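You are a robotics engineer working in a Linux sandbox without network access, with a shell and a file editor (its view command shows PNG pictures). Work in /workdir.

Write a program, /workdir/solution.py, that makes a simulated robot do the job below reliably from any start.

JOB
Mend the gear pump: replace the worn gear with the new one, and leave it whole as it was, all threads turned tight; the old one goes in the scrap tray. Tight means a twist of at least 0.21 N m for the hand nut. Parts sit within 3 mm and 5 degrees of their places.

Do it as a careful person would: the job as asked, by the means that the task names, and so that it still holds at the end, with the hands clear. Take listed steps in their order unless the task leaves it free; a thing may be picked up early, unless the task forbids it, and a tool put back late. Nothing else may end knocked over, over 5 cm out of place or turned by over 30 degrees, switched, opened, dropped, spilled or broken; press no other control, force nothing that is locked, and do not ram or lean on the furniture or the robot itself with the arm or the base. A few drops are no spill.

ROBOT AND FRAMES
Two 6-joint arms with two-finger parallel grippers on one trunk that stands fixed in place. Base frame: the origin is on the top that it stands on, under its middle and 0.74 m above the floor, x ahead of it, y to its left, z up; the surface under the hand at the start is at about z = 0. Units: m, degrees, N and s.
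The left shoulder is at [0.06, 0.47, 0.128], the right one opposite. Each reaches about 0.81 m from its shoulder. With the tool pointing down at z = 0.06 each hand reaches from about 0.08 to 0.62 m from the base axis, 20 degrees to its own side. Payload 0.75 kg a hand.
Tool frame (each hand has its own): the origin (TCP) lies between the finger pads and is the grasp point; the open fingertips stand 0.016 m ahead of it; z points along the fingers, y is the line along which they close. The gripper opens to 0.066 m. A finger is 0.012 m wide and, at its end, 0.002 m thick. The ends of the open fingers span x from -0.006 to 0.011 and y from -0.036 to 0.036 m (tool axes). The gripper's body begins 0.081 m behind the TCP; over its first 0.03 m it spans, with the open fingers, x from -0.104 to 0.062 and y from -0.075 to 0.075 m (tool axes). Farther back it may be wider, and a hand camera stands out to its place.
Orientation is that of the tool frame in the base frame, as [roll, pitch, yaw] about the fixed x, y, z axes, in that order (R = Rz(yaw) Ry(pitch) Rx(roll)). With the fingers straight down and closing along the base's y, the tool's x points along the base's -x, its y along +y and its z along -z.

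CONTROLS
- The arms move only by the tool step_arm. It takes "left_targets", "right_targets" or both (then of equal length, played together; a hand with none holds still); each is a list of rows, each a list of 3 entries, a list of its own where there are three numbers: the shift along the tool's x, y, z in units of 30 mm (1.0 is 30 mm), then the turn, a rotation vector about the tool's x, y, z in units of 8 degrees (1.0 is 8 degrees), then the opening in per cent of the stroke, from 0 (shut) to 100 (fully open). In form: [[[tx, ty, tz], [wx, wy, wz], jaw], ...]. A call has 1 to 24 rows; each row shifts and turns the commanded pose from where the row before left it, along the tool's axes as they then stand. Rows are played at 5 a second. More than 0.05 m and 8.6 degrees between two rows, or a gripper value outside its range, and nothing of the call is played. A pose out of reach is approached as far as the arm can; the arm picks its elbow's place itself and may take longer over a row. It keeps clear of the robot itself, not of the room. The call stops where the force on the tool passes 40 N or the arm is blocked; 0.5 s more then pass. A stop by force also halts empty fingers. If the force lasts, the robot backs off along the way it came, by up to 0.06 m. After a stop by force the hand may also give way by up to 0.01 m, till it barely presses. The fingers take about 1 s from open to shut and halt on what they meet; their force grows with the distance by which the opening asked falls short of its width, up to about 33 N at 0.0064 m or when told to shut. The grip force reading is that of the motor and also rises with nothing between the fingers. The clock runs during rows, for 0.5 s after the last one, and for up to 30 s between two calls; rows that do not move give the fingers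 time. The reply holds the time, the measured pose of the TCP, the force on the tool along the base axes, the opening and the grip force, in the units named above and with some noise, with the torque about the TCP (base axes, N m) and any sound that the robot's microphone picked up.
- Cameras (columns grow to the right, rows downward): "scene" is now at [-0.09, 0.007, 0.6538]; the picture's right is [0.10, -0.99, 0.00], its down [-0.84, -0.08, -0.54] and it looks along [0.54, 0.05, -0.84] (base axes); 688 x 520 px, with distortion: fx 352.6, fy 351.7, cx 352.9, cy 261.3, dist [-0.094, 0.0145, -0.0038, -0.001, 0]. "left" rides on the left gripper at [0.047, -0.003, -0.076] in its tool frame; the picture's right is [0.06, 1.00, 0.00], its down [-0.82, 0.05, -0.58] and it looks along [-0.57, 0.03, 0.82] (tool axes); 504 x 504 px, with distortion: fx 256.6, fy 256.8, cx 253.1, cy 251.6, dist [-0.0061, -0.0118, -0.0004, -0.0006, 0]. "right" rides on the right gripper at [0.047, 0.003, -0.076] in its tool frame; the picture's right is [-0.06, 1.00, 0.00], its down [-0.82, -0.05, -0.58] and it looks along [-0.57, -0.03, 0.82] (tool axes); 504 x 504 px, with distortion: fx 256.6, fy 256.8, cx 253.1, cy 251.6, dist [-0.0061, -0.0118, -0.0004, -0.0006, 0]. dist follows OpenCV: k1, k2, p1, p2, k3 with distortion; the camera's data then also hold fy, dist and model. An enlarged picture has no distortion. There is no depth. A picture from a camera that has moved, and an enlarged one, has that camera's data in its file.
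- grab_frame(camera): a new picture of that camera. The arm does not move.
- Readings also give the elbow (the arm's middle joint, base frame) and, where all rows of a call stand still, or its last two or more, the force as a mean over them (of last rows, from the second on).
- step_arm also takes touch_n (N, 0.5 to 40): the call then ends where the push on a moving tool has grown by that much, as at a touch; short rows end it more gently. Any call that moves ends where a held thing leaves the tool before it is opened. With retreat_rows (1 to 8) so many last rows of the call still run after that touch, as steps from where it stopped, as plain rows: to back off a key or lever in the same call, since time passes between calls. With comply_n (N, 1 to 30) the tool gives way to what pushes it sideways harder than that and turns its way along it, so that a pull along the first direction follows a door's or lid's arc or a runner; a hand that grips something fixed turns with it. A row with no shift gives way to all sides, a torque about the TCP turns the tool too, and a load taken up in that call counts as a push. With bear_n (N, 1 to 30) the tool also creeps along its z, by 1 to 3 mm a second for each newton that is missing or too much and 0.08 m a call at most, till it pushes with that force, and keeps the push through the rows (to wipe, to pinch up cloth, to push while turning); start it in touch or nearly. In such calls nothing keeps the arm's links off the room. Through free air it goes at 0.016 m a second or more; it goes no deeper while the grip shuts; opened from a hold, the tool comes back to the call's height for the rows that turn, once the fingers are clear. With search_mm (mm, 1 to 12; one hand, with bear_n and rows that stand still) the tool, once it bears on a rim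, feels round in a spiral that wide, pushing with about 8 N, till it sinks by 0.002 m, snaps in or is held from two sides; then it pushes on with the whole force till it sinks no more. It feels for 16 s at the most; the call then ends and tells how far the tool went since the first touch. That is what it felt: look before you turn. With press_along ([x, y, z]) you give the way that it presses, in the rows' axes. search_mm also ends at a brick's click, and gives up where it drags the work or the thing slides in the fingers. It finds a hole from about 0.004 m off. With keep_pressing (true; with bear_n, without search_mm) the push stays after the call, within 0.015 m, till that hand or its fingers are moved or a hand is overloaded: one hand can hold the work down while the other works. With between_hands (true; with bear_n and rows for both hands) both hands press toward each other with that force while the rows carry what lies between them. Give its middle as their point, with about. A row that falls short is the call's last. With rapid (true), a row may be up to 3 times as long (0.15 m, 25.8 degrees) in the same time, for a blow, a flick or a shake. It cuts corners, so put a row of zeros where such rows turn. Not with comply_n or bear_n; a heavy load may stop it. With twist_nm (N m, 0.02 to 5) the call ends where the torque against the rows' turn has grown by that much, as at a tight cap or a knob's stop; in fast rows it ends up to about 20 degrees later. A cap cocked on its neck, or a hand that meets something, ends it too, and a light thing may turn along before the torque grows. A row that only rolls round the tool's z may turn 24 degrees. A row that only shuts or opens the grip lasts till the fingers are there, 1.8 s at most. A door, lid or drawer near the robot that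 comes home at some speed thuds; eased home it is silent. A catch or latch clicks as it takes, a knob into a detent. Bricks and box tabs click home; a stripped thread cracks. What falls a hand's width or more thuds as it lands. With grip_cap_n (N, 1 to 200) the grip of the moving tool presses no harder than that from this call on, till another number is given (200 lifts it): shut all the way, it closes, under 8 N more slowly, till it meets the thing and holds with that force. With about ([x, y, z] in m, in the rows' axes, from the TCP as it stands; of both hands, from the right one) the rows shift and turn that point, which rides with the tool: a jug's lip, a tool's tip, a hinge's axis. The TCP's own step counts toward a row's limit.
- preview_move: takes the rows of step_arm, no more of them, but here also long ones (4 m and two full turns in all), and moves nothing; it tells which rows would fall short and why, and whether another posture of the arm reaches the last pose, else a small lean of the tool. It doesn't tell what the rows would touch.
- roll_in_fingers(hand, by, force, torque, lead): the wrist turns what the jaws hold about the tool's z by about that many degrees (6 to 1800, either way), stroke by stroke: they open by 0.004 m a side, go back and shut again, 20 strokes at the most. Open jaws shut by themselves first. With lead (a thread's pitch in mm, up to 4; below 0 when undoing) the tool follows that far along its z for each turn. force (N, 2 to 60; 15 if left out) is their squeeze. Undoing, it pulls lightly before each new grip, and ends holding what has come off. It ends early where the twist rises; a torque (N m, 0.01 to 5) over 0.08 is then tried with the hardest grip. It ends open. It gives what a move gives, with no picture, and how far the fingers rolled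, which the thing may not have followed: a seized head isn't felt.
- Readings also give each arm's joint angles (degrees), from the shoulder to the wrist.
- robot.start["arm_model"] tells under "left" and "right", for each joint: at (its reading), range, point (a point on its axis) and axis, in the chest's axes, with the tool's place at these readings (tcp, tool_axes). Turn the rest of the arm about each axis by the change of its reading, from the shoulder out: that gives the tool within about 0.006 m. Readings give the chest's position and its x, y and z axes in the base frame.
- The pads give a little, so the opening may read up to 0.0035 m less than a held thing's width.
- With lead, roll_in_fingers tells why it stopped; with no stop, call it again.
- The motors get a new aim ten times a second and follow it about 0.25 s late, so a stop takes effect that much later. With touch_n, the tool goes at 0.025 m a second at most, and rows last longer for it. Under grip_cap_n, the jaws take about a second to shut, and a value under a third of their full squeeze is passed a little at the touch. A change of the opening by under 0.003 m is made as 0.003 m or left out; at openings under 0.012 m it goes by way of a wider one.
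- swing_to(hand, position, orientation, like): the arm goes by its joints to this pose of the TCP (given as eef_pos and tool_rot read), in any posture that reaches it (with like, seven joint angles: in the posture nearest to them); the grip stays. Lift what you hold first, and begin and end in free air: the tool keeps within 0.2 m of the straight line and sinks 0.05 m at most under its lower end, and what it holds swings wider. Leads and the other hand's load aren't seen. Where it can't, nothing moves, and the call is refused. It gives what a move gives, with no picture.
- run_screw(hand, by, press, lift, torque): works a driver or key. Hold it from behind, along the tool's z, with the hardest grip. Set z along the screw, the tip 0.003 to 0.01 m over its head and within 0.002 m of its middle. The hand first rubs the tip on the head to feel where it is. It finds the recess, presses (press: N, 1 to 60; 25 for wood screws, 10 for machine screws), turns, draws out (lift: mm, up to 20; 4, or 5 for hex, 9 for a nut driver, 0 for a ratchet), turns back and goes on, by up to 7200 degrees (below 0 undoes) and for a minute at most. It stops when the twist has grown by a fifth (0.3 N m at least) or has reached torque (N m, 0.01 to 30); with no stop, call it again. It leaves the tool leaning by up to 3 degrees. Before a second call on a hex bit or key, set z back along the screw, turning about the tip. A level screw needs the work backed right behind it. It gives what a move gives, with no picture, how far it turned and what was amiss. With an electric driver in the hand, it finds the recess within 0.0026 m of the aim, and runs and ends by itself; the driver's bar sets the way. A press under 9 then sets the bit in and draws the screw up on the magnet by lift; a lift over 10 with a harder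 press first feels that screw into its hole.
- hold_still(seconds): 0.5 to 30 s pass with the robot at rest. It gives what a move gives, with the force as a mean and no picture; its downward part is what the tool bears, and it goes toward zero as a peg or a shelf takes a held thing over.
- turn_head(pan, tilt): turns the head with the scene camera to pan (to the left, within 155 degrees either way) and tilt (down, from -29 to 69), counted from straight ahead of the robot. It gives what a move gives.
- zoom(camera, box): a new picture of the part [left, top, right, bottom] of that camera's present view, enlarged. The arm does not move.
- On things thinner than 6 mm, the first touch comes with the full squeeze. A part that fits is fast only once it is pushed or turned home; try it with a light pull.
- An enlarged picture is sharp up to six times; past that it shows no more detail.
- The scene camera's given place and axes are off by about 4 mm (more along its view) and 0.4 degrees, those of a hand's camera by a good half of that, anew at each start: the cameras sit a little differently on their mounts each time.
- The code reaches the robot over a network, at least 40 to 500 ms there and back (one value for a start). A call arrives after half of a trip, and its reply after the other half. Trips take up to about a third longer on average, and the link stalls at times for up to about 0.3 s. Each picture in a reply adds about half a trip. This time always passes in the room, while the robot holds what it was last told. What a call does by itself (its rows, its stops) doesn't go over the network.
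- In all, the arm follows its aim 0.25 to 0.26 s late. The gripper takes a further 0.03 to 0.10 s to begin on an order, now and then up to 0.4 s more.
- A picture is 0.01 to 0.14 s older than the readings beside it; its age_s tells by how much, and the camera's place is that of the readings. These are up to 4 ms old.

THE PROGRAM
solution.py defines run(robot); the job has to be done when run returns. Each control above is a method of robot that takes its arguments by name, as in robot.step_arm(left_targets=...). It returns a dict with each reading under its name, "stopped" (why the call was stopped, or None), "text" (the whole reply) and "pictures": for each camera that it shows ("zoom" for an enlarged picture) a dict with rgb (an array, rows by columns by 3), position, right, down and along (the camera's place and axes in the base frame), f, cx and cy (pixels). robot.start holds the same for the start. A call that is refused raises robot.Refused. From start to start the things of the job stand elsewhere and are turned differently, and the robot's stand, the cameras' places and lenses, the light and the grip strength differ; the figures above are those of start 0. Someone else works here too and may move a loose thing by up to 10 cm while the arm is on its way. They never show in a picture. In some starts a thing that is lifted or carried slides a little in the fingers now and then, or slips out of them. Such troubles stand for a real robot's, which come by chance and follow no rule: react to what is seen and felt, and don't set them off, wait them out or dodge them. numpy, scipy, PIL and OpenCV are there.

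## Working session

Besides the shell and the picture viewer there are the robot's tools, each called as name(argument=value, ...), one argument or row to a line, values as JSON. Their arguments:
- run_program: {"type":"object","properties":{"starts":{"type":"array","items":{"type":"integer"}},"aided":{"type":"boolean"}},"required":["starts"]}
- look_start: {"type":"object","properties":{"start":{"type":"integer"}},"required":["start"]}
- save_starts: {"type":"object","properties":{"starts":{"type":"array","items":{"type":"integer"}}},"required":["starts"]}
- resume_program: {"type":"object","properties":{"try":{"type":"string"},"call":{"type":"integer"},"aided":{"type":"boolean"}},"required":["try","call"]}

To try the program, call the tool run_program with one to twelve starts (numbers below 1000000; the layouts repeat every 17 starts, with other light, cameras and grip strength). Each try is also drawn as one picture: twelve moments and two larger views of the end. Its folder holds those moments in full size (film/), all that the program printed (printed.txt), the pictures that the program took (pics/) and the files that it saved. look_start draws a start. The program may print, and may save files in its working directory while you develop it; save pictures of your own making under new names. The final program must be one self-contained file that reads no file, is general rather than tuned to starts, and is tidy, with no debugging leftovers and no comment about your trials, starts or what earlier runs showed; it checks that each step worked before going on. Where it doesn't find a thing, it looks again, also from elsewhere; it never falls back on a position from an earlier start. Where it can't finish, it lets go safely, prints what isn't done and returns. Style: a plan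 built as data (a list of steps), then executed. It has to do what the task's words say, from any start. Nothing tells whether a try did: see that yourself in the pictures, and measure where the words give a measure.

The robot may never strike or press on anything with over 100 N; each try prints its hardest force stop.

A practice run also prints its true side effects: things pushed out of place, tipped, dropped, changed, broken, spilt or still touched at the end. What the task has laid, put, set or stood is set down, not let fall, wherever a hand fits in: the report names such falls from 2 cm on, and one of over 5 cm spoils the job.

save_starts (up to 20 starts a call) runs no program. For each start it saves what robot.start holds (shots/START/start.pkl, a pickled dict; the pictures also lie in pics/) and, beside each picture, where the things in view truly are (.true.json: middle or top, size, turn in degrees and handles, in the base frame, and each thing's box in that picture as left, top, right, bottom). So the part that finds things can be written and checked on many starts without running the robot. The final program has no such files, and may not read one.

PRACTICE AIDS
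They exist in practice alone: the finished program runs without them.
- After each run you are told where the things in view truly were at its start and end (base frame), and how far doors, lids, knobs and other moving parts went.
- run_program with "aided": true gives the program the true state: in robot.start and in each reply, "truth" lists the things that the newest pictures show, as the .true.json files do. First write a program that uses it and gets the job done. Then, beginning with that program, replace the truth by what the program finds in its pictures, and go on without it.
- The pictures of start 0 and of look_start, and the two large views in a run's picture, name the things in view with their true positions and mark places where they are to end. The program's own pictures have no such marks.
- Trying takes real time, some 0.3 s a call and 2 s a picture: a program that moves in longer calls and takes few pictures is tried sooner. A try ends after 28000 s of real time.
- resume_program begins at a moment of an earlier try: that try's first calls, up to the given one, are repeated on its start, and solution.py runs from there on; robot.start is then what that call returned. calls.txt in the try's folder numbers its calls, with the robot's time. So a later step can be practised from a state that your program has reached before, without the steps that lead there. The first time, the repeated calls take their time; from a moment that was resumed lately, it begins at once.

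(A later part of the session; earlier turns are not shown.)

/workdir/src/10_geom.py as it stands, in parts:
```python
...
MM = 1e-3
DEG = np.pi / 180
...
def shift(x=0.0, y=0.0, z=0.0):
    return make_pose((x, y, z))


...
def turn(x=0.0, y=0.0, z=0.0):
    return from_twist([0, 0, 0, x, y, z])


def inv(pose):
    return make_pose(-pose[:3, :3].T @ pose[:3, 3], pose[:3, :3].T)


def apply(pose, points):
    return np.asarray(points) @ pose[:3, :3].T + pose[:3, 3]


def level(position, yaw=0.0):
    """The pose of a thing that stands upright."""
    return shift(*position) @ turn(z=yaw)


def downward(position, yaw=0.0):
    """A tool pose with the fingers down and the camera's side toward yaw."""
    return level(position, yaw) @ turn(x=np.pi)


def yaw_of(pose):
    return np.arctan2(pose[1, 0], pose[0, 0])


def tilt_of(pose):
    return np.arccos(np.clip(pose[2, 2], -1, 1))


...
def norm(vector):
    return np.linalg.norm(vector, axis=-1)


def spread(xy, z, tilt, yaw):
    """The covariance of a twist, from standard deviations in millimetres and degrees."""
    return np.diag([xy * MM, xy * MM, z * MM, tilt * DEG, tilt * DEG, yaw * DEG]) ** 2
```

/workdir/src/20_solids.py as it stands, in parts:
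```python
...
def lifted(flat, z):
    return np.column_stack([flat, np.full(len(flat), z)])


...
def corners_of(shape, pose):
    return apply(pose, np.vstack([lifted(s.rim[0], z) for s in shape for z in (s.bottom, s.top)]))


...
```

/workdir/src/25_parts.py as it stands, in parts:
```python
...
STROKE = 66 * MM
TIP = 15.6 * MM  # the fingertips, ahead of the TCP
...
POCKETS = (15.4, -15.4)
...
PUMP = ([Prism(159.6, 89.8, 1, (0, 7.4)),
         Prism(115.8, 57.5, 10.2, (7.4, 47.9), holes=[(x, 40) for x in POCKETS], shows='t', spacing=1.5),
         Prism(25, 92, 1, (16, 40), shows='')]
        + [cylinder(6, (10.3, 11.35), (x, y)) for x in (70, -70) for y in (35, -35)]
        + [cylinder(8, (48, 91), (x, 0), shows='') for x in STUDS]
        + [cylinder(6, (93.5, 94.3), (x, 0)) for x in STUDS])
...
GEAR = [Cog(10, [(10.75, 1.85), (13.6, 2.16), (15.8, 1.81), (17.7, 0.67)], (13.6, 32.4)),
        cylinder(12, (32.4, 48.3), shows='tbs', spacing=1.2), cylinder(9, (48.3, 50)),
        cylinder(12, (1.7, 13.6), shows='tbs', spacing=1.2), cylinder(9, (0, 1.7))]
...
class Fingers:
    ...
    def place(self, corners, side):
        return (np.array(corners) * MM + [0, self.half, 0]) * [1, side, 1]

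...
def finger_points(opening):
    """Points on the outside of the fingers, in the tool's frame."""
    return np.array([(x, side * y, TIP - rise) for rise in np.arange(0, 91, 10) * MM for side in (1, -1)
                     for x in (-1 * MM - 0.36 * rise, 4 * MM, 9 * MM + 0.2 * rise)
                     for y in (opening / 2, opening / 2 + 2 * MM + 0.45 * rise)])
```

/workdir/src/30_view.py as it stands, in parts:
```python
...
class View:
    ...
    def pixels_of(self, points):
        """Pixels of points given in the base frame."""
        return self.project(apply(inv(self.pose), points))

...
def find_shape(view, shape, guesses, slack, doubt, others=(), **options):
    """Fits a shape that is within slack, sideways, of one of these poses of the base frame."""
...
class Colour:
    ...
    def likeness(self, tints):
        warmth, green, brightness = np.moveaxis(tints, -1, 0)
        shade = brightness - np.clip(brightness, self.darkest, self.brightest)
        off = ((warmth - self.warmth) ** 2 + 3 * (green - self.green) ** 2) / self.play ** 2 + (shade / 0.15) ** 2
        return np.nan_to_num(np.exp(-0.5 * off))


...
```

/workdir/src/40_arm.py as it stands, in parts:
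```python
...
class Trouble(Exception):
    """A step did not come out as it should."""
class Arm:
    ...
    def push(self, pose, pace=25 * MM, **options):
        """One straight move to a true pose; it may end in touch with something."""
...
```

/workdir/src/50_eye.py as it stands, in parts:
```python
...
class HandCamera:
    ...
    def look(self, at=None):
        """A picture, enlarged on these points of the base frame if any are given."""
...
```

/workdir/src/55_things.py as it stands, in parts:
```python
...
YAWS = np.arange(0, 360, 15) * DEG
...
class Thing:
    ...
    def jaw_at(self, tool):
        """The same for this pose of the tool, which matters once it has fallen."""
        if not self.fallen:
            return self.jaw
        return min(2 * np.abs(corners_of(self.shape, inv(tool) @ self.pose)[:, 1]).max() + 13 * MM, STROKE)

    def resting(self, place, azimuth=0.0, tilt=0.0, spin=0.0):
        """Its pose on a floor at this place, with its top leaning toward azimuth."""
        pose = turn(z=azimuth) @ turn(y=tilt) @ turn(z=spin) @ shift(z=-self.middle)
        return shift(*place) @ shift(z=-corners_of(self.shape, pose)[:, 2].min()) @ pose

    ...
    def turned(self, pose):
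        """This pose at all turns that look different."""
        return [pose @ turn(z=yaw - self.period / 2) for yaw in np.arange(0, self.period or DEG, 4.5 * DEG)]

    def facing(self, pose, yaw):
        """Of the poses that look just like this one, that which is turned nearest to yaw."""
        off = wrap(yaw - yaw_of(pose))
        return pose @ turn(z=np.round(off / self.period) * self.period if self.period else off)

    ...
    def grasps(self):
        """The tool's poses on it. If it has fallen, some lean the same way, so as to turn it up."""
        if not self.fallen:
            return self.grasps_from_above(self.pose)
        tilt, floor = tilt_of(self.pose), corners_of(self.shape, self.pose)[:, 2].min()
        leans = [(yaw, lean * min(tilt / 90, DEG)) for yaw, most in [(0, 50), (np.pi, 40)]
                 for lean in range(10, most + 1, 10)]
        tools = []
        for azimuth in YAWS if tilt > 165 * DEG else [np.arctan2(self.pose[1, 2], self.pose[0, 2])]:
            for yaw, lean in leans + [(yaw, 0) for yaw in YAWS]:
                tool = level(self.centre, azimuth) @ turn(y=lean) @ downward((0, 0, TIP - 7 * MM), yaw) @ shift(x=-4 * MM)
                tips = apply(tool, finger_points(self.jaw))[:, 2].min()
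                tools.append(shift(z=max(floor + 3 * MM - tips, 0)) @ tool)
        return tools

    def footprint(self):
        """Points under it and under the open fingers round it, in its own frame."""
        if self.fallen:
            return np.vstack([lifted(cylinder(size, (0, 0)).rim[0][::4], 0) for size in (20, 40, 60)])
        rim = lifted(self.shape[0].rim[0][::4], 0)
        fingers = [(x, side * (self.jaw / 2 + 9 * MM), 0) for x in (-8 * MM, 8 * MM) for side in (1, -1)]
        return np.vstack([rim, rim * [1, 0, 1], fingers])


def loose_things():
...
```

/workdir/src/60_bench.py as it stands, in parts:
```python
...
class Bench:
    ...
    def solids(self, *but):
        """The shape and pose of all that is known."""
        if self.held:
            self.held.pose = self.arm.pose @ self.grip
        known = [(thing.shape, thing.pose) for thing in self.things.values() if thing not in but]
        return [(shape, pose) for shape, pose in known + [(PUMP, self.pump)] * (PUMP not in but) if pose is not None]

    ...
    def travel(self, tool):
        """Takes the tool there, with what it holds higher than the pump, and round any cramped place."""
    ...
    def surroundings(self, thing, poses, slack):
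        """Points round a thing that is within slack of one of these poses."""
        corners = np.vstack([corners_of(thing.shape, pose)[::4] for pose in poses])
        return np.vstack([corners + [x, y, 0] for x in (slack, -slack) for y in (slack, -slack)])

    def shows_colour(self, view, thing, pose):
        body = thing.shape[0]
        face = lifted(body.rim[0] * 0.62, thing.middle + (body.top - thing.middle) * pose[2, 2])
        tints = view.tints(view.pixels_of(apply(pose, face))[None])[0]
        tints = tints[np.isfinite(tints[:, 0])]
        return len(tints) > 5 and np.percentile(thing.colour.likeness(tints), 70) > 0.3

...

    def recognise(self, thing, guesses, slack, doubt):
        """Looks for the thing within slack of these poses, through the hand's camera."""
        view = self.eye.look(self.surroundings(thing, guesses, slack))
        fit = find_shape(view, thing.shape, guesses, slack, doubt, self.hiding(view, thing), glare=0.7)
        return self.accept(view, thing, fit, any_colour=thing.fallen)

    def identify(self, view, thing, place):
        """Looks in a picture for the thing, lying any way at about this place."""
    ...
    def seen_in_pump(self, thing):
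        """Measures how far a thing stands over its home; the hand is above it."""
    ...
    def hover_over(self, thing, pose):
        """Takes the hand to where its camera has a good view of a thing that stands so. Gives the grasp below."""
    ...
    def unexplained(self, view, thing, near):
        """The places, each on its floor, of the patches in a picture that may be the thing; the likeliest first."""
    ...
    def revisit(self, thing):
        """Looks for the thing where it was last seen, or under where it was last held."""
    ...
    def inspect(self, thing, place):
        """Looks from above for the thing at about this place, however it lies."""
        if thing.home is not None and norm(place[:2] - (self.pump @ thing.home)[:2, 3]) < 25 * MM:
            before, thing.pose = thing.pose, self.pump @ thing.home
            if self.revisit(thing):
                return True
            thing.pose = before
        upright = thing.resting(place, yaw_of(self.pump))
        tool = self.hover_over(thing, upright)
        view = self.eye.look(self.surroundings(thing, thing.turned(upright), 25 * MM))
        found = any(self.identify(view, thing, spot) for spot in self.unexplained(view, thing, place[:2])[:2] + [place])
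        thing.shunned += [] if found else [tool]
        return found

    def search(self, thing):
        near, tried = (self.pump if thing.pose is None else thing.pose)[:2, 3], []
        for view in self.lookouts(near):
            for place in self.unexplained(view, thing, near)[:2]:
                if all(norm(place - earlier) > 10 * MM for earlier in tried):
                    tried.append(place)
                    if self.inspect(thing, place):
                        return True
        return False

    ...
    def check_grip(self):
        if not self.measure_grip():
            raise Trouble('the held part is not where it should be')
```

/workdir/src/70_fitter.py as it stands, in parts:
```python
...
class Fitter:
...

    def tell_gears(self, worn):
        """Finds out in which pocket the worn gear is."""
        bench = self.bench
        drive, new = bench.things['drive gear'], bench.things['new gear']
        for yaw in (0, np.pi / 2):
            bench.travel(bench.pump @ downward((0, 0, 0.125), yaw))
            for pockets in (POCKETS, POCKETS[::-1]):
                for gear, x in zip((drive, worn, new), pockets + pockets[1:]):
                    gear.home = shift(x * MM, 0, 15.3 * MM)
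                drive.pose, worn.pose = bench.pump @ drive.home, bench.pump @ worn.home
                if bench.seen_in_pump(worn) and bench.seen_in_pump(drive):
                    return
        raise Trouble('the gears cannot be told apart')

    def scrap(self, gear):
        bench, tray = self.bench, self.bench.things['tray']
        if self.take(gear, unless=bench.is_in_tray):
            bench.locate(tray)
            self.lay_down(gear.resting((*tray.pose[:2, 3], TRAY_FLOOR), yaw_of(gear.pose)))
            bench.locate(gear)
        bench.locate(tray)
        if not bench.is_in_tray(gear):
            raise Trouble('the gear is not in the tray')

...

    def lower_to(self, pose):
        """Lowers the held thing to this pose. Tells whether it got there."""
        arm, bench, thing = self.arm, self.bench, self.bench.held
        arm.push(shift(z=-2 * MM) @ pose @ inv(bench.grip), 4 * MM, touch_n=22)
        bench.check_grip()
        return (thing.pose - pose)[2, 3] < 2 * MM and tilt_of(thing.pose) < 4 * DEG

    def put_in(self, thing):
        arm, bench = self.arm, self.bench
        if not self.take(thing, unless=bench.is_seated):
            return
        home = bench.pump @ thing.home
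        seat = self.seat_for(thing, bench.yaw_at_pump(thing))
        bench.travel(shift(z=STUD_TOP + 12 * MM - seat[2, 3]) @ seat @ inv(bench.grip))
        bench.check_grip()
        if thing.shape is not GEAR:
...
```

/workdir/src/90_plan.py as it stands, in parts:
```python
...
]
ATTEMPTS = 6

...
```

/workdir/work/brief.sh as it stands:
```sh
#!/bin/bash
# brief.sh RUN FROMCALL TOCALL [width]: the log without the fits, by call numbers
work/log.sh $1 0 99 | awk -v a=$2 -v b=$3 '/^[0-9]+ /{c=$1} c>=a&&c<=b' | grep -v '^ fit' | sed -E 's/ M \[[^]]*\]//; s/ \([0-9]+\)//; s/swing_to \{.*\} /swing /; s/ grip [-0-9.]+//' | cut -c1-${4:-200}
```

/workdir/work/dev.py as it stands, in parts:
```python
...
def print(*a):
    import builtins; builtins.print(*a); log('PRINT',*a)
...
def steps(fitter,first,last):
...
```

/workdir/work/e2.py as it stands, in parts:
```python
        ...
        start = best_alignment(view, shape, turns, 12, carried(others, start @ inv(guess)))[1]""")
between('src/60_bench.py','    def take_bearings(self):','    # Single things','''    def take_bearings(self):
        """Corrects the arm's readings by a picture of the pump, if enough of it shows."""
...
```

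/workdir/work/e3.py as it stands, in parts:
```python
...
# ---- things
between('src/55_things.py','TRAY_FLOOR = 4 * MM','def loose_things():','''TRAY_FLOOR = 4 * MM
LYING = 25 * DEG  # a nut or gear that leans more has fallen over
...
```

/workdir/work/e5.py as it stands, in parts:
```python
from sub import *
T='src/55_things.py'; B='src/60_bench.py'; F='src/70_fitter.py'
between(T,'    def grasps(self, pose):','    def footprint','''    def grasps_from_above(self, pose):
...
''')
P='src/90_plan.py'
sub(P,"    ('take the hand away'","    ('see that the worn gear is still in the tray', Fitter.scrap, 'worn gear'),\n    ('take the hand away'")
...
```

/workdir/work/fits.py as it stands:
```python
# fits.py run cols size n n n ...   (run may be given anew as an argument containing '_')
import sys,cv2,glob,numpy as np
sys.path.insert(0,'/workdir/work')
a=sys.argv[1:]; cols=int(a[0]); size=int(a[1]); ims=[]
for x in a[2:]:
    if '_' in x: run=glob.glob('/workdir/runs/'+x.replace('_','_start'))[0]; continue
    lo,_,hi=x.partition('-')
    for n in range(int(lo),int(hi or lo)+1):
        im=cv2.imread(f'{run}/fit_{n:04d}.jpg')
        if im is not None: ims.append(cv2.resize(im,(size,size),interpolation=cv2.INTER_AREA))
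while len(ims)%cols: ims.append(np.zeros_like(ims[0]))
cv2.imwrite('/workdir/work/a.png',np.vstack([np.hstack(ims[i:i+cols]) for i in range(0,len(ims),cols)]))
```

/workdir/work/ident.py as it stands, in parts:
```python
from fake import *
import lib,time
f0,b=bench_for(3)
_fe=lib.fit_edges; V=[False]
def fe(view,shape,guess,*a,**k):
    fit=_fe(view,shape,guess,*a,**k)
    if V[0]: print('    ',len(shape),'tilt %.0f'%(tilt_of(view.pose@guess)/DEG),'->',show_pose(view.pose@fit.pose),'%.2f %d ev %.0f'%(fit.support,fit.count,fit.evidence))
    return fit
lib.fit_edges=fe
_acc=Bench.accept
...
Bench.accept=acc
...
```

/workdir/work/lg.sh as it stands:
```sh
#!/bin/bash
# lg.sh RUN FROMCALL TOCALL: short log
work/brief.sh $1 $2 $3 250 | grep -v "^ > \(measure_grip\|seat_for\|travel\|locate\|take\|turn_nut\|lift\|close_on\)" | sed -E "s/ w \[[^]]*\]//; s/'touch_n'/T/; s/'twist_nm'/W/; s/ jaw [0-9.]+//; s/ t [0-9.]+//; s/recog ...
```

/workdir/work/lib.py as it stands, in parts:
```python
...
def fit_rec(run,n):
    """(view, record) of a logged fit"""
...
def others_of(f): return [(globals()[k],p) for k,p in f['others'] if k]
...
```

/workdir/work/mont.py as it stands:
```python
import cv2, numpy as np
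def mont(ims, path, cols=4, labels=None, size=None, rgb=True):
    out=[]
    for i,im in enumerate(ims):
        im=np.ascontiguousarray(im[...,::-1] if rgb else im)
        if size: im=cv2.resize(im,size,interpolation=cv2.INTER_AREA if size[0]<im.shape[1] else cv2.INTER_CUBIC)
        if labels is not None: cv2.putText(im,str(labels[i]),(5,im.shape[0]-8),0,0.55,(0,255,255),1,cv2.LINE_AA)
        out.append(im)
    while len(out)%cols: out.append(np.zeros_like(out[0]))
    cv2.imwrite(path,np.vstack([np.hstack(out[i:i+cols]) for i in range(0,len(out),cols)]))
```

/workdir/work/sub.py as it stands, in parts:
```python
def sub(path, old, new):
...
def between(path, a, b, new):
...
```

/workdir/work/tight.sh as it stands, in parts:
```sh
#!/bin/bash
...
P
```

```bash
cd /workdir; cp -r src work/src_025; cat > work/e1.py <<'E'
from sub import *
B='src/60_bench.py'; F='src/70_fitter.py'; T='src/55_things.py'
between(B,"    def shows_colour(self","    def recognise(self",'''    def tints_on(self, view, thing, pose):
        """The colours that a picture has where the face of this thing's body would be."""
        body = thing.shape[0]
        face = lifted(body.rim[0] * 0.62, thing.middle + (body.top - thing.middle) * pose[2, 2])
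        tints = view.tints(view.pixels_of(apply(pose, face))[None])[0]
        return tints[np.isfinite(tints[:, 0])]

    def accept(self, view, thing, fit, by_shape=1.0):
        """Notes the thing's pose if this fit shows it, and not its twin. Over by_shape, any colour will do."""
        pose = view.pose @ fit.pose
        tints = self.tints_on(view, thing, pose)
        coloured = len(tints) > 5 and np.percentile(thing.colour.likeness(tints), 70) > 0.3
        twins = [other for shape, other in self.solids(thing) if shape is thing.shape]
        found = (fit.support > (0.68 if coloured else by_shape) and fit.count > 25
                 and all(norm((twin - pose)[:3, 3]) > 15 * MM for twin in twins))
        if found:
            thing.pose = thing.facing(pose, yaw_of(thing.pose)) if thing.is_plate and thing.pose is not None else pose
        return found

''')
sub(B,"return self.accept(view, thing, fit, any_colour=thing.fallen)","return self.accept(view, thing, fit, by_shape=0.68 if thing.fallen else 0.85)")
between(F,"    def tell_gears(self","    def scrap(self",'''    def tell_gears(self, worn):
        """Finds out in which pocket the worn gear is: it is browner than the drive gear."""
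        bench = self.bench
        drive, new = bench.things['drive gear'], bench.things['new gear']
        gears = [drive, worn]
        for yaw in (0, np.pi / 2):
            for gear, x in zip(gears, POCKETS):
                gear.home = shift(x * MM, 0, 15.3 * MM)
                gear.pose = bench.pump @ gear.home
            bench.travel(bench.pump @ downward((0, 0, 0.125), yaw))
            if bench.seen_in_pump(worn) and bench.seen_in_pump(drive):
                view = bench.eye.look(corners_of(PUMP[1:2], bench.pump))
                browner = np.diff([np.median(bench.tints_on(view, gear, gear.pose)[:, 0]) for gear in gears])[0]
                if browner < 0:
                    drive.home, drive.pose, worn.home, worn.pose = worn.home, worn.pose, drive.home, drive.pose
                new.home = worn.home
                if abs(browner) > 0.1:
                    return
        raise Trouble('the gears cannot be told apart')

''')
between(F,"    def lower_to(self","    def put_in(self",'''    def lower_to(self, pose):
        """Lowers the held thing to this pose. Tells whether it got there.

        After a stop the hand gives way upward even if the thing was home, so a gentler push follows.
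        """
        arm, bench, thing = self.arm, self.bench, self.bench.held
        for beyond in (2 * MM, 0):
            played = arm.push(shift(z=-beyond) @ pose @ inv(bench.grip), 4 * MM, touch_n=22)
            bench.check_grip()
            if played or tilt_of(thing.pose) > 2 * DEG:
                break
        return (thing.pose - pose)[2, 3] < 2 * MM and tilt_of(thing.pose) < 4 * DEG

''')
sub(T,'''        return min(2 * np.abs(corners_of(self.shape, inv(tool) @ self.pose)[:, 1]).max() + 13 * MM, STROKE)''',
'''        corners = corners_of(self.shape, inv(tool) @ self.pose)
        return min(2 * np.abs(corners[corners[:, 2] < TIP + 2 * MM, 1]).max(initial=0) + 13 * MM, STROKE)''')
between(T,"        tools = []\n","    def footprint",'''        point = self.centre if tilt > 60 * DEG else apply(self.pose, [0, 0, self.hold[1] + 7 * MM])
        tools = []
        for azimuth in YAWS if tilt > 165 * DEG else [np.arctan2(self.pose[1, 2], self.pose[0, 2])]:
            for yaw, lean in leans + [(yaw, 0) for yaw in YAWS]:
                tool = level(point, azimuth) @ turn(y=lean) @ downward((0, 0, TIP - 7 * MM), yaw) @ shift(x=-4 * MM)
                tips = apply(tool, finger_points(self.jaw))[:, 2].min()
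                tools.append(shift(z=max(floor + 3 * MM - tips, 0)) @ tool)
        return tools

''')
between(B,"        if thing.home is not None and norm(place[:2]","    def search(self",'''        places = [place]
        if thing.home is not None and norm(place[:2] - (self.pump @ thing.home)[:2, 3]) < 25 * MM:
            before, thing.pose = thing.pose, self.pump @ thing.home
            if self.revisit(thing):
                return True
            places.insert(0, apply(thing.pose, [0, 0, thing.shape[0].bottom]))
            thing.pose = before
        upright = thing.resting(place, yaw_of(self.pump))
        tool = self.hover_over(thing, upright)
        view = self.eye.look(self.surroundings(thing, thing.turned(upright), 25 * MM))
        found = any(self.identify(view, thing, spot) for spot in self.unexplained(view, thing, place[:2])[:2] + places)
        thing.shunned += [] if found else [tool]
        return found

''')
sub('src/90_plan.py','ATTEMPTS = 6','ATTEMPTS = 8')
E
work/py work/e1.py; cat work/sub.py; diff -r work/src_025 src | head -150; work/lg.sh 025_41 165 200 | head -70
```

```text
def sub(path, old, new):
    s=open(path).read(); assert s.count(old)==1,(path,old,s.count(old)); open(path,'w').write(s.replace(old,new))
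def between(path, a, b, new):
    s=open(path).read(); i=s.index(a); j=s.index(b,i+1) if b else len(s); open(path,'w').write(s[:i]+new+s[j:])
diff -r work/src_025/55_things.py src/55_things.py
62c62,63
<         return min(2 * np.abs(corners_of(self.shape, inv(tool) @ self.pose)[:, 1]).max() + 13 * MM, STROKE)
---
>         corners = corners_of(self.shape, inv(tool) @ self.pose)
>         return min(2 * np.abs(corners[corners[:, 2] < TIP + 2 * MM, 1]).max(initial=0) + 13 * MM, STROKE)
98a100
>         point = self.centre if tilt > 60 * DEG else apply(self.pose, [0, 0, self.hold[1] + 7 * MM])
102c104
<                 tool = level(self.centre, azimuth) @ turn(y=lean) @ downward((0, 0, TIP - 7 * MM), yaw) @ shift(x=-4 * MM)
---
>                 tool = level(point, azimuth) @ turn(y=lean) @ downward((0, 0, TIP - 7 * MM), yaw) @ shift(x=-4 * MM)
diff -r work/src_025/60_bench.py src/60_bench.py
257c257,258
<     def shows_colour(self, view, thing, pose):
---
>     def tints_on(self, view, thing, pose):
>         """The colours that a picture has where the face of this thing's body would be."""
261,262c262
<         tints = tints[np.isfinite(tints[:, 0])]
<         return len(tints) > 5 and np.percentile(thing.colour.likeness(tints), 70) > 0.3
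---
>         return tints[np.isfinite(tints[:, 0])]
264,265c264,265
<     def accept(self, view, thing, fit, any_colour=False):
<         """Notes the thing's pose if this fit shows it, and not its twin."""
---
>     def accept(self, view, thing, fit, by_shape=1.0):
>         """Notes the thing's pose if this fit shows it, and not its twin. Over by_shape, any colour will do."""
266a267,268
>         tints = self.tints_on(view, thing, pose)
>         coloured = len(tints) > 5 and np.percentile(thing.colour.likeness(tints), 70) > 0.3
268c270
<         found = (fit.support > 0.68 and fit.count > 25 and (any_colour or self.shows_colour(view, thing, pose))
---
>         found = (fit.support > (0.68 if coloured else by_shape) and fit.count > 25
278c280
<         return self.accept(view, thing, fit, any_colour=thing.fallen)
---
>         return self.accept(view, thing, fit, by_shape=0.68 if thing.fallen else 0.85)
371a374
>         places = [place]
375a379
>             places.insert(0, apply(thing.pose, [0, 0, thing.shape[0].bottom]))
380c384
<         found = any(self.identify(view, thing, spot) for spot in self.unexplained(view, thing, place[:2])[:2] + [place])
---
>         found = any(self.identify(view, thing, spot) for spot in self.unexplained(view, thing, place[:2])[:2] + places)
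diff -r work/src_025/70_fitter.py src/70_fitter.py
200c200
<         """Finds out in which pocket the worn gear is."""
---
>         """Finds out in which pocket the worn gear is: it is browner than the drive gear."""
202a203
>         gears = [drive, worn]
203a205,207
>             for gear, x in zip(gears, POCKETS):
>                 gear.home = shift(x * MM, 0, 15.3 * MM)
>                 gear.pose = bench.pump @ gear.home
205,209c209,215
<             for pockets in (POCKETS, POCKETS[::-1]):
<                 for gear, x in zip((drive, worn, new), pockets + pockets[1:]):
<                     gear.home = shift(x * MM, 0, 15.3 * MM)
<                 drive.pose, worn.pose = bench.pump @ drive.home, bench.pump @ worn.home
<                 if bench.seen_in_pump(worn) and bench.seen_in_pump(drive):
---
>             if bench.seen_in_pump(worn) and bench.seen_in_pump(drive):
>                 view = bench.eye.look(corners_of(PUMP[1:2], bench.pump))
>                 browner = np.diff([np.median(bench.tints_on(view, gear, gear.pose)[:, 0]) for gear in gears])[0]
>                 if browner < 0:
>                     drive.home, drive.pose, worn.home, worn.pose = worn.home, worn.pose, drive.home, drive.pose
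>                 new.home = worn.home
>                 if abs(browner) > 0.1:
232c238,241
<         """Lowers the held thing to this pose. Tells whether it got there."""
---
>         """Lowers the held thing to this pose. Tells whether it got there.
> 
>         After a stop the hand gives way upward even if the thing was home, so a gentler push follows.
>         """
234,235c243,247
<         arm.push(shift(z=-2 * MM) @ pose @ inv(bench.grip), 4 * MM, touch_n=22)
<         bench.check_grip()
---
>         for beyond in (2 * MM, 0):
>             played = arm.push(shift(z=-beyond) @ pose @ inv(bench.grip), 4 * MM, touch_n=22)
>             bench.check_grip()
>             if played or tilt_of(thing.pose) > 2 * DEG:
>                 break
diff -r work/src_025/90_plan.py src/90_plan.py
26c26
< ATTEMPTS = 6
---
> ATTEMPTS = 8
167 hold_still {'seconds': 0.5} F [-7. 6. -0.3] open 65.8 q5 -45.1 tip [0.85 3.06 111.96] yaw -0.2 tilt [-0.31 -0.36]
===== 7 put the worn gear in the scrap tray
168 rows 5 d [-18.38 -0.19 4.97] F [1.7 0.6 5.5] open 25.7 q5 -42.6 tip [-18.65 -0.53 110.49] yaw 0.3 tilt [-0.57 -0.52]
 rec worn gear True sup 0.97 tilt 0 [-15.59 0.36 40.1]
 TRUE worn gear [-15. -0. 40.] yaw -162.0 tilt 0 [0.015, 0.065]
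 > reach_round
171 rows 3 d [2.15 -0.95 41.16] F [1.9 0.8 6.1] open 25.7 q5 -41.9 tip [-19.44 1.42 71.] yaw 0.5 tilt [0.17 0.14]
 rec worn gear True sup 0.98 tilt 0 [-15.76 0.34 41.07]
 TRUE worn gear [-15. -0. 40.] yaw -162.0 tilt 0 [0.015, 0.065]
174 {T: 25} rows 5 d [1.71 2.36 19.13] F [1. -1.4 6.7] open 25.7 q5 -42.2 tip [-19.32 -0.08 51.81] yaw 0.4 tilt [0.23 0.2]
175 rows 3 d [-2.99 1.17 -6.5] F [-1.2 0.5 -0.6] open 10.5 q5 -42.3 tip [-19.33 0.33 51.34] yaw 0.4 tilt [0.12 0.31]
176 rows 9 d [-3.28 1.09 -43.89] F [1.9 -3. 2.1] open 0.0 q5 -42.1 tip [-20.41 -0.59 89.33] yaw 0.6 tilt [-0.16 0.01]
 STOP row 9 (left hand): the held thing left the tool
177 swing F [-3.6 3.5 -
PRINT put the worn gear in the scrap tray: row 9 (left hand): the held thing left the tool
 > recover
 > let_go
178 rows 3 d [0.9 -0.75 0.95] F [1.9 -0.9 -1.4] open 26.0 q5 -42.2 tip [-20.15 -0.2 89.51] yaw 0.4 tilt [0.05 0.02]
179 rows 3 d [-2.88 -0.02 -31.98] F [1.6 0.1 -8.3] open 26.0 q5 -41.9 tip [-20.31 -0.9 115.07] yaw 0.6 tilt [0.11 -0.05]
180 rows 5 d [2.38 -1.6 -9.43] F [0. -2.4 -9.1] open 26.0 q5 -42.0 tip [-17.62 0.75 124.12] yaw 0.6 tilt [1. 0.73]
 rec worn gear False sup 0.34 tilt 2 [-15.44 0.74 64.86]
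 TRUE worn gear [-14. -0. 53.] yaw -156.0 tilt 40 [0.021, 0.085]
 rec worn gear False sup 0.40 tilt 2 [-14.93 1.01 36.24]
 TRUE worn gear [-14. -0. 53.] yaw -156.0 tilt 40 [0.021, 0.085]
 > search
 > inspect
185 rows 5 d [0.41 1.29 24.98] F [1.5 -2.4 6.4] open 26.0 q5 -42.1 tip [-20.03 -1.54 110.49] yaw 0.6 tilt [-0.59 -0.54]
 rec worn gear False sup 0.39 tilt 2 [-14.84 1.07 38.08]
 TRUE worn gear [-14. -0. 53.] yaw -156.0 tilt 40 [0.021, 0.085]
 rec worn gear False sup 0.35 tilt 3 [-15.1 -1.34 53.9]
 TRUE worn gear [-14. -0. 53.] yaw -156.0 tilt 40 [0.021, 0.085]
189 rows 5 d [-6.33 -7.59 -32.32] F [2.1 0.1 -8.7] open 26.0 q5 -40.4 tip [-23.07 6.86 131.83] yaw 0.7 tilt [0.58 0.47]
 > identify [-12.68 0.49 47.9] first fit 60
 rec worn gear False sup 0.49 tilt 93 [-7.37 -4.92 62.51]
 TRUE worn gear [-14. -0. 53.] yaw -156.0 tilt 40 [0.021, 0.085]
 > identify [-20.89 6.2 47.9] first fit 93
 rec worn gear False sup 0.46 tilt 93 [-7.47 -4.87 61.87]
 TRUE worn gear [-14. -0. 53.] yaw -156.0 tilt 40 [0.021, 0.085]
 > inspect
191 rows 9 d [103.03 -89.55 48.87] F [-1.5 -0.8 6.] open 26.0 q5 -78.3 tip [92.16 78.2 98.61] yaw -29.3 tilt [-0.83 -0.84]
 > identify [97.47 77.36 0.] first fit 126
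 rec worn gear False sup 0.26 tilt 114 [75.07 98.15 18.9]
193 rows 10 d [-87.29 103.36 -112.95] F [-6.6 9. -7.7] open 26.0 q5 -42.6 tip [-14.86 2.01 206.86] yaw 0.4 tilt [-0.47 -0.44]
194 grab_frame {'camera': 'left'}
196 rows 8 d [96.39 71.6 -5.36] F [-6.3 1.2 -6.6] open 26.0 q5 -66.4 tip [86.23 -67.29 204.34] yaw 0.8 tilt [-0.09 -0.01]
197 grab_frame {'camera': 'left'}
199 rows 11 d [-196.02 -1.92 5.57] F [-10.1 11.8 -7.6] open 26.0 q5 -40.4 tip [-114.44 -71.05 208.07] yaw 0.6 tilt [-0.44 -0.41]
200 grab_frame {'camera': 'left'}
```

```bash
cd /workdir; cat > work/j5.py <<'E'
ATTEMPTS=4
def job(fitter,first): steps(fitter,first,9)
E
./mk j5; sed -n 165,169p runs/025_start41/calls.txt | cut -c1-150
```

```text
1887 solution.py
165 285.1 s zoom
166 285.4 s zoom
167 286.7 s hold_still
168 288.4 s step_arm
169 288.5 s zoom
```

resume_program(
  try="025_start41",
  call=167,
  aided=true,
)

```text
start 41: the program ran to its end; ended at 507 s after 100 calls; force stops 0; side effects: none; picture: runs/026_start41/film.png
truly, at the start (base frame, m): new gear middle [0.187, 0.378, 0.025], turned -165.0 degrees; wear plate middle [0.26, 0.272, 0.052], turned -90.0 degrees; bearing plate middle [0.26, 0.272, 0.061], turned -90.0 degrees; pump cover middle [0.26, 0.272, 0.077], turned -90.0 degrees; hand nut middle [0.26, 0.318, 0.084], turned -90.0 degrees; hand nut middle [0.26, 0.226, 0.084], turned -90.0 degrees; scrap tray top [0.155, 0.102, 0.004], turned -121.0 degrees; stirrer gland middle [0.262, -0.669, 0.077], turned -90.0 degrees; stem thermometer middle [0.2, -0.669, 0.049], turned -90.0 degrees; leaflet middle [0.539, -0.308, 0.133], turned -90.0 degrees; leaflet middle [0.578, 0.197, 0.133], turned -78.0 degrees; paddle stirrer middle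 [0.475, -0.765, 0.09], turned -90.0 degrees; scrap tray middle [0.155, 0.102, 0.018], turned -121.0 degrees
truly, at the end (base frame, m): drive gear middle [0.26, 0.288, 0.04], turned -90.0 degrees; new gear middle [0.187, 0.378, 0.025], turned -165.0 degrees; wear plate middle [0.051, 0.259, 0.004], turned -119.0 degrees; bearing plate middle [0.364, 0.15, 0.005], turned -89.0 degrees; pump cover middle [0.146, 0.273, 0.011], turned -89.0 degrees; hand nut middle [0.083, 0.195, 0.009], turned -167.0 degrees; hand nut middle [0.273, 0.169, 0.009], turned -161.0 degrees; worn gear middle [0.26, 0.255, 0.052], turned -69.0 degrees; scrap tray top [0.155, 0.102, 0.004], turned -121.0 degrees; stirrer gland middle [0.262, -0.669, 0.077], turned -90.0 degrees; stem thermometer middle [0.2, -0.669, 0.049], turned -90.0 degrees; thermometer pocket middle [0.138, -0.669, 0.05], turned -90.0 degrees; leaflet middle [0.539, -0.308, 0.133], turned -90.0 degrees; scrap tray middle [0.155, 0.102, 0.018], turned -121.0 degrees; leaflet middle [0.578, 0.197, 0.133], turned -78.0 degrees; paddle stirrer middle [0.475, -0.765, 0.09], turned -90.0 degrees
resuming at step 7 t 286.7 286.7
put the worn gear in the scrap tray: stopped in row 9 (left hand): the held thing left the tool; the commanded pose is now the measured one
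put the worn gear in the scrap tray: a part is nowhere to be seen
put the worn gear in the scrap tray: a part is nowhere to be seen
put the worn gear in the scrap tray: a part is nowhere to be seen
step 7 put the worn gear in the scrap tray FAILED call 267 t 506.4 real 272
ckpts real 272
```

```bash
cd /workdir; work/lg.sh 026_41 176 215 | head -60; ls runs/026_start41 | grep -v "^fit_"
```

```text
176 rows 9 d [-3.39 1.05 -43.59] F [2.9 -3.4 2.7] open 0.0 q5 -41.7 tip [-20.97 -0.14 89.03] yaw 0.9 tilt [-0.38 -0.21]
 STOP row 9 (left hand): the held thing left the tool
177 swing F [-6.1 5.5 -4
PRINT put the worn gear in the scrap tray: row 9 (left hand): the held thing left the tool
 > recover
 > let_go
178 rows 3 d [0.66 -0.38 0.14] F [-3.9 2.5 -4.] open 26.0 q5 -41.9 tip [-20.83 -0.32 90.11] yaw 0.7 tilt [-0.28 -0.1]
179 rows 3 d [-2.72 0.2 -31.73] F [1.6 0.7 -9.1] open 26.0 q5 -41.6 tip [-21.01 -0.81 115.08] yaw 0.9 tilt [-0.2 -0.17]
180 rows 5 d [2.76 -1.59 -9.42] F [-0.8 -1.8 -8.1] open 26.0 q5 -42.3 tip [-18.19 0.98 123.8] yaw 0.4 tilt [0.71 0.73]
 rec worn gear False sup 0.45 tilt 3 [-16.67 -0.15 60.78]
 TRUE worn gear [-17. -0. 52.] yaw -159.0 tilt 15 [0.022, 0.082]
 rec worn gear False sup 0.50 tilt 7 [-17.92 -0.04 52.94]
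 TRUE worn gear [-17. -0. 52.] yaw -159.0 tilt 15 [0.022, 0.082]
 > search
 > inspect
185 rows 5 d [0.45 1.32 24.98] F [0.2 -1.4 6.5] open 26.0 q5 -42.2 tip [-20.77 -1.33 111.97] yaw 0.5 tilt [-0.69 -0.54]
 rec worn gear False sup 0.35 tilt 1 [-15.38 -0.99 42.86]
 TRUE worn gear [-17. -0. 52.] yaw -159.0 tilt 15 [0.022, 0.082]
 rec worn gear False sup 0.51 tilt 6 [-17.69 -0.06 53.49]
 TRUE worn gear [-17. -0. 52.] yaw -159.0 tilt 15 [0.022, 0.082]
189 rows 6 d [-7.88 -12.83 -32.13] F [1.4 0.4 -9.7] open 26.0 q5 -24.8 tip [-24.78 10.38 131.71] yaw 15.7 tilt [0.76 0.76]
 > identify [-11.4 2. 47.9] first fit 11
 rec worn gear False sup 0.41 tilt 83 [-11.27 0.2 67.52]
 TRUE worn gear [-17. -0. 52.] yaw -159.0 tilt 15 [0.022, 0.082]
 > identify [-15.4 0. 28.9] first fit 44
 rec worn gear False sup 0.42 tilt 82 [-11.64 -0.48 63.66]
 TRUE worn gear [-17. -0. 52.] yaw -159.0 tilt 15 [0.022, 0.082]
 > identify [-23.72 11.71 47.9] first fit 77
 rec worn gear False sup 0.43 tilt 86 [-10.95 4.62 75.35]
 TRUE worn gear [-17. -0. 52.] yaw -159.0 tilt 15 [0.022, 0.082]
 > inspect
191 rows 12 d [64.27 -119.34 49.24] F [-2.7 -0.5 6.8] open 26.0 q5 -78.4 tip [93.64 78.38 97.33] yaw -29.3 tilt [-0.69 -0.8]
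 > identify [97.47 77.36 0.] first fit 110
 rec worn gear False sup 0.25 tilt 114 [73.56 99.29 15.57]
193 rows 10 d [-87.56 104.32 -113.14] F [-5.6 9.1 -7.3] open 26.0 q5 -42.5 tip [-15.59 1.26 206.61] yaw 0.4 tilt [-0.38 -0.34]
194 grab_frame {'camera': 'left'}
196 rows 9 d [96.47 71.58 -5.27] F [-9.6 2.9 -6.5] open 26.0 q5 -66.7 tip [85.8 -68.64 205.81] yaw 0.6 tilt [-0.19 -0.2]
197 grab_frame {'camera': 'left'}
199 rows 11 d [-196.06 -1.45 5.82] F [-10. 13.2 -8.2] open 26.0 q5 -40.6 tip [-114.12 -71.55 207.36] yaw 0.4 tilt [-0.24 -0.39]
200 grab_frame {'camera': 'left'}
202 rows 10 d [3.3 -170.01 6.16] F [5.2 -12.5 5.4] open 26.0 q5 -17.5 tip [-119.16 97.03 202.03] yaw 0.7 tilt [0.88 0.22]
203 grab_frame {'camera': 'left'}
205 rows 17 d [269.06 -61.69 -6.2] F [6.9 -3.2 4.4] open 26.0 q5 -79.3 tip [164.43 -0.7 205.31] yaw 0.5 tilt [0.24 -0.1]
206 grab_frame {'camera': 'left'}
PRINT put the worn gear in the scrap tray: a part is nowhere to be seen
 > recover
 > let_go
208 rows 3 d [1.89 1.3 -0.42] F [1.1 -1.5 -2.1] open 32.0 q5 -79.6 tip [165.16 -0.56 205.21] yaw 0.5 tilt [0.24 0.01]
209 rows 1 d [0.39 0.17 -0.45] F [0.2 -1.7 -1.9] open 32.0 q5 -79.6 tip [165.16 -0.56 205.31] yaw 0.5 tilt [0.24 0.01]
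210 rows 11 d [-171.62 32.25 79.91] F [-7. 8.9 -3.6] open 26.0 q5 -71.7 tip [-14.9 3.31 133.18] yaw -29.1 tilt [-0.13 -0.27]
 rec worn gear False sup 0.46 tilt 4 [-17.22 -0.36 58.05]
 TRUE worn gear [-17. -0. 52.] yaw -159.0 tilt 15 [0.022, 0.082]
 rec worn gear False sup 0.48 tilt 5 [-17.66 -0.36 54.49]
 TRUE worn gear [-17. -0. 52.] yaw -159.0 tilt 15 [0.022, 0.082]
 > search
 > inspect
215 rows 8 d [0.41 2.01 24.93] F [0.5 -0.8 5.6] open 26.0 q5 -42.4 tip [-20.25 -1.01 111.87] yaw 0.2 tilt [-0.58 -0.65]
 rec worn gear False sup 0.39 tilt 1 [-15.36 0.65 43.4]
 TRUE worn gear [-17. -0. 52.] yaw -159.0 tilt 15 [0.022, 0.082]
 rec worn gear False sup 0.52 tilt 6 [-17.76 -0.09 53.46]
calls.log
calls.txt
film
film.png
fits.pkl
pics
printed.txt
solution.py
```

```bash
cd /workdir; python3 work/fits.py 4 400 026_41 6 7 10 11 44 45 46 76; cat work/lib.py work/t33.py
```

```text
import glob, sys, pickle
sys.path.insert(0,'/workdir/work')
for f in sorted(glob.glob('/workdir/src/[1-8]*.py')):
    exec(compile(open(f).read(), f, 'exec'))
from mont import mont
np.set_printoptions(precision=2, suppress=True, linewidth=170)
def tw(T):
    t=to_twist(T); return np.r_[t[:3]/MM,t[3:]/DEG]
def draw(view, items, scale=2, others=(), raw=None, gamma=1.0):
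    im=view.rgb if raw is None else raw
    im=cv2.resize(((im/255.)**gamma*255).astype(np.uint8),None,fx=scale,fy=scale,interpolation=cv2.INTER_CUBIC)
    for k,(shape,pose) in enumerate(items):
        p,t=visible_edges(shape,pose,others)
        px=view.project(apply(pose,p)); px=px[view.shows(px)]
        for u in (px+0.5)*scale-0.5:
            cv2.circle(im,tuple(np.rint(u*16).astype(int)),16,[(0,255,0),(255,0,255),(255,255,0),(0,255,255),(255,80,0)][k%5],-1,cv2.LINE_AA,4)
    return im
def read_pose(r,h='left'):
    return make_pose(r[h+'_eef_pos'],Rotation.from_euler('xyz',r[h+'_tool_rot'],degrees=True).as_matrix())
def load(d):
    L=pickle.load(open(d+'/log.pkl','rb'))
    for e in L:
        if 'view' in e:
            v=View.__new__(View); v.__dict__.update(e['view']); v.rgb=v.rgb.astype(np.float32); e['view']=v
    return L
def last(k=-1): return sorted(glob.glob('/workdir/runs/*'))[k]
import json
_F={};_J={}
def rundir(run): return glob.glob('/workdir/runs/'+run.replace('_','_start'))[0]
def fit_rec(run,n):
    """(view, record) of a logged fit"""
    d=rundir(run)
    if d not in _F: _F[d]={f['n']:f for f in pickle.load(open(d+'/fits.pkl','rb'))}
    f=_F[d][n]; v=View.__new__(View); v.__dict__.update(f['view'])
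    if d not in _J: _J[d]=[(p,json.load(open(p))) for p in sorted(glob.glob(d+'/pics/*.json')) if 'true' not in p]
    g=[min(_J[d],key=lambda e:abs(e[1]['cx']-v.centre[0])+abs(e[1]['cy']-v.centre[1])+abs(e[1].get('f',e[1].get('fx'))-v.focal[0])+20*norm(np.array(e[1]['position'])-v.pose[:3,3])+.002*abs(int(e[0].split('/')[-1].split('_')[0])-f['call']*1.17))[0][:-5]+'.png']
    v.raw=cv2.imread(g[0])[...,::-1].astype(np.float32); v.rgb=cv2.GaussianBlur(v.raw,(0,0),.7); v.blocked=cv2.imdecode(f['blocked'],0)
    return v,f
def others_of(f): return [(globals()[k],p) for k,p in f['others'] if k]
def show_pose(T,P=np.eye(4)):
    T=inv(P)@T; return '%s yaw %.1f tilt %.1f %s'%(T[:3,3]/MM,yaw_of(T)/DEG,tilt_of(T)/DEG,T[:3,2])
from ident import *
import sys,lib
N=[0]; _fs=lib.find_shape
def fs(*a,**k): N[0]+=1; return _fs(*a,**k)
lib.find_shape=fs
for run in sys.argv[1:]:
    seen=set()
    for f in pickle.load(open(rundir(run)+'/fits.pkl','rb')):
        if not f.get('place') or f['call'] in seen or f['place'][0]=='tray': continue
        seen.add(f['call']); name,place=f['place']
        t=min([t for t in f['truth'] if name.split()[-1] in t['name'] and (name in t['name'] or 'nut' in name or 'cover' in name)] or [None],key=lambda t:t and norm(np.array(t['centre'])-place))
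        if not t or norm((np.array(t['centre'])-place)[:2])>.03: continue
        v,_=fit_rec(run,f['n']); b.pump=f['pump']; th=b.things[name]
        for x in b.things.values(): x.pose=None
        b.hiding=lambda view,but:others_of(f)
        N[0]=0; t0=time.time(); ok=b.identify(v,th,place); fit=fe.last
        print(run,f['call'],name,ok,'%.2f'%fit.support,'tilt %.0f true'%(tilt_of(v.pose@fit.pose)/DEG),t['tilt'],'guesses',N[0],'%.1fs'%(time.time()-t0))
```

View /workdir/work/a.png

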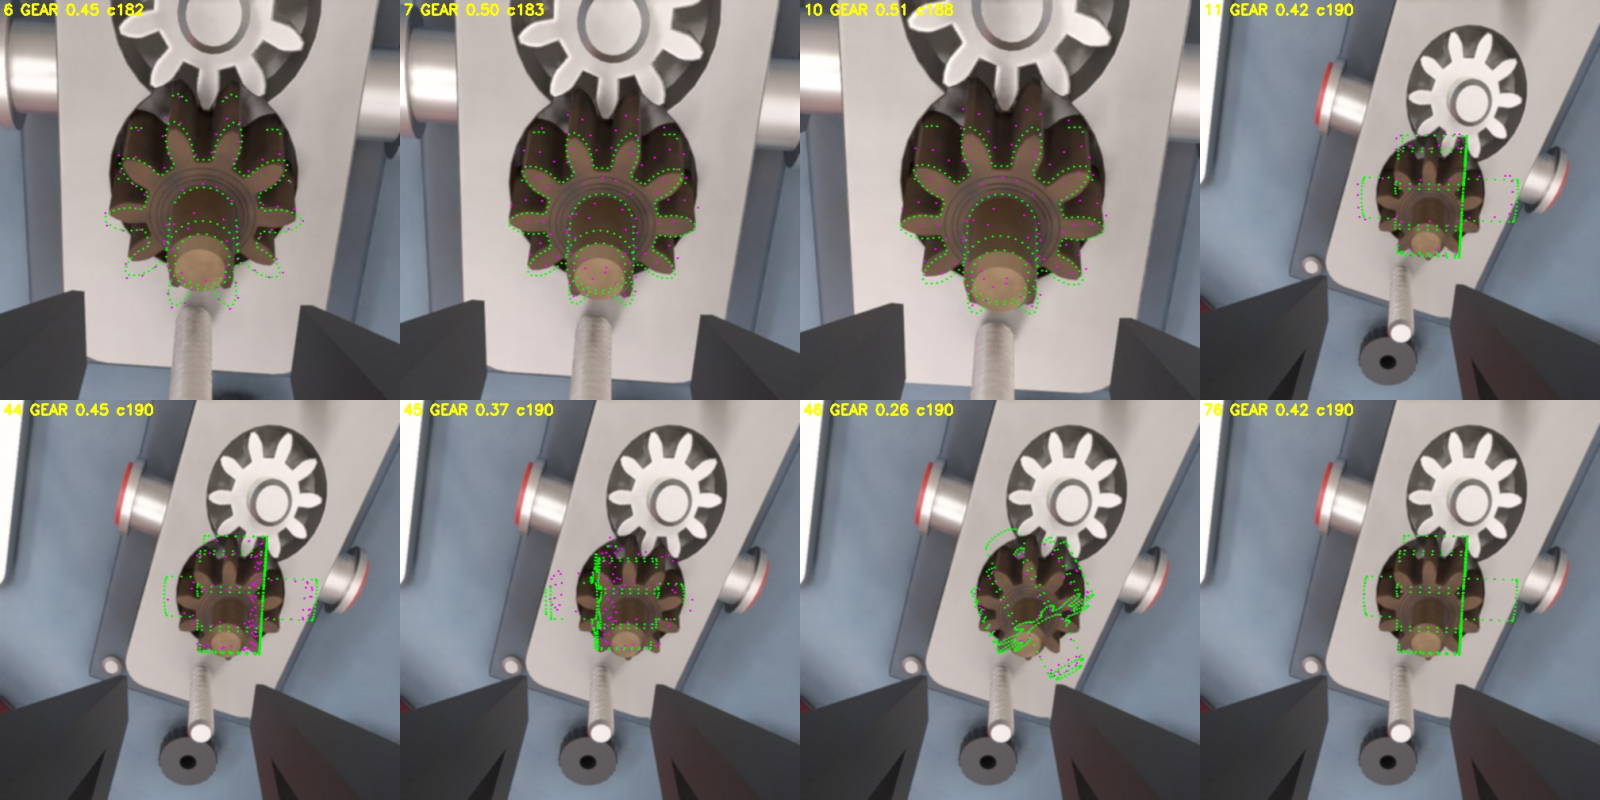

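```bash
cd /workdir; cat > work/t51.py <<'E'
from lib import *
import time
th=loose_things()['worn gear']; th.home=shift(-15.4*MM,0,15.3*MM)
for n in (7,10,44):
    v,f=fit_rec('026_41',n); P=f['pump']
    # others relative to the camera
    others=others_of(f)
    mid=P@th.home@shift(z=th.middle+th.entry/2); t0=time.time()
    for tilt in (15,30,45):
        out=''
        for az in range(0,360,45):
            g=mid@turn(z=az*DEG)@turn(y=tilt*DEG)@turn(z=-az*DEG)@shift(z=-th.middle)
            fit=find_shape(v,GEAR,th.turned(g),5*MM,spread(6,6,6,8),others,glare=.7,reaches=(8,8,5,5,3,2,1.5))
            out+=' %.2f/%2.0f'%(fit.support,tilt_of(v.pose@fit.pose)/DEG)
        print(n,tilt,out)
    print(time.time()-t0)
E
work/py work/t51.py
```

```text
7 15  0.38/17 0.39/17 0.34/16 0.98/15 0.97/15 0.98/15 0.37/14 0.37/16
7 30  0.42/35 0.36/30 0.40/30 0.35/38 0.59/22 0.46/25 0.35/30 0.37/33
7 45  0.38/44 0.33/42 0.31/45 0.36/46 0.49/31 0.35/44 0.32/43 0.34/41
9.40107250213623
10 15  0.39/13 0.44/13 0.33/12 0.98/15 0.98/15 0.98/15 0.35/13 0.35/17
10 30  0.38/31 0.37/31 0.39/30 0.35/30 0.55/29 0.42/29 0.35/28 0.36/28
10 45  0.35/44 0.35/42 0.31/45 0.36/45 0.47/42 0.32/39 0.29/44 0.34/38
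9.897002935409546
44 15  0.37/19 0.39/20 0.92/15 0.92/15 0.92/15 0.91/15 0.34/13 0.33/12
44 30  0.36/33 0.28/34 0.33/31 0.39/27 0.90/15 0.44/22 0.32/28 0.33/30
44 45  0.35/47 0.32/43 0.33/44 0.29/38 0.34/41 0.32/43 0.27/39 0.35/44
5.806370496749878
```

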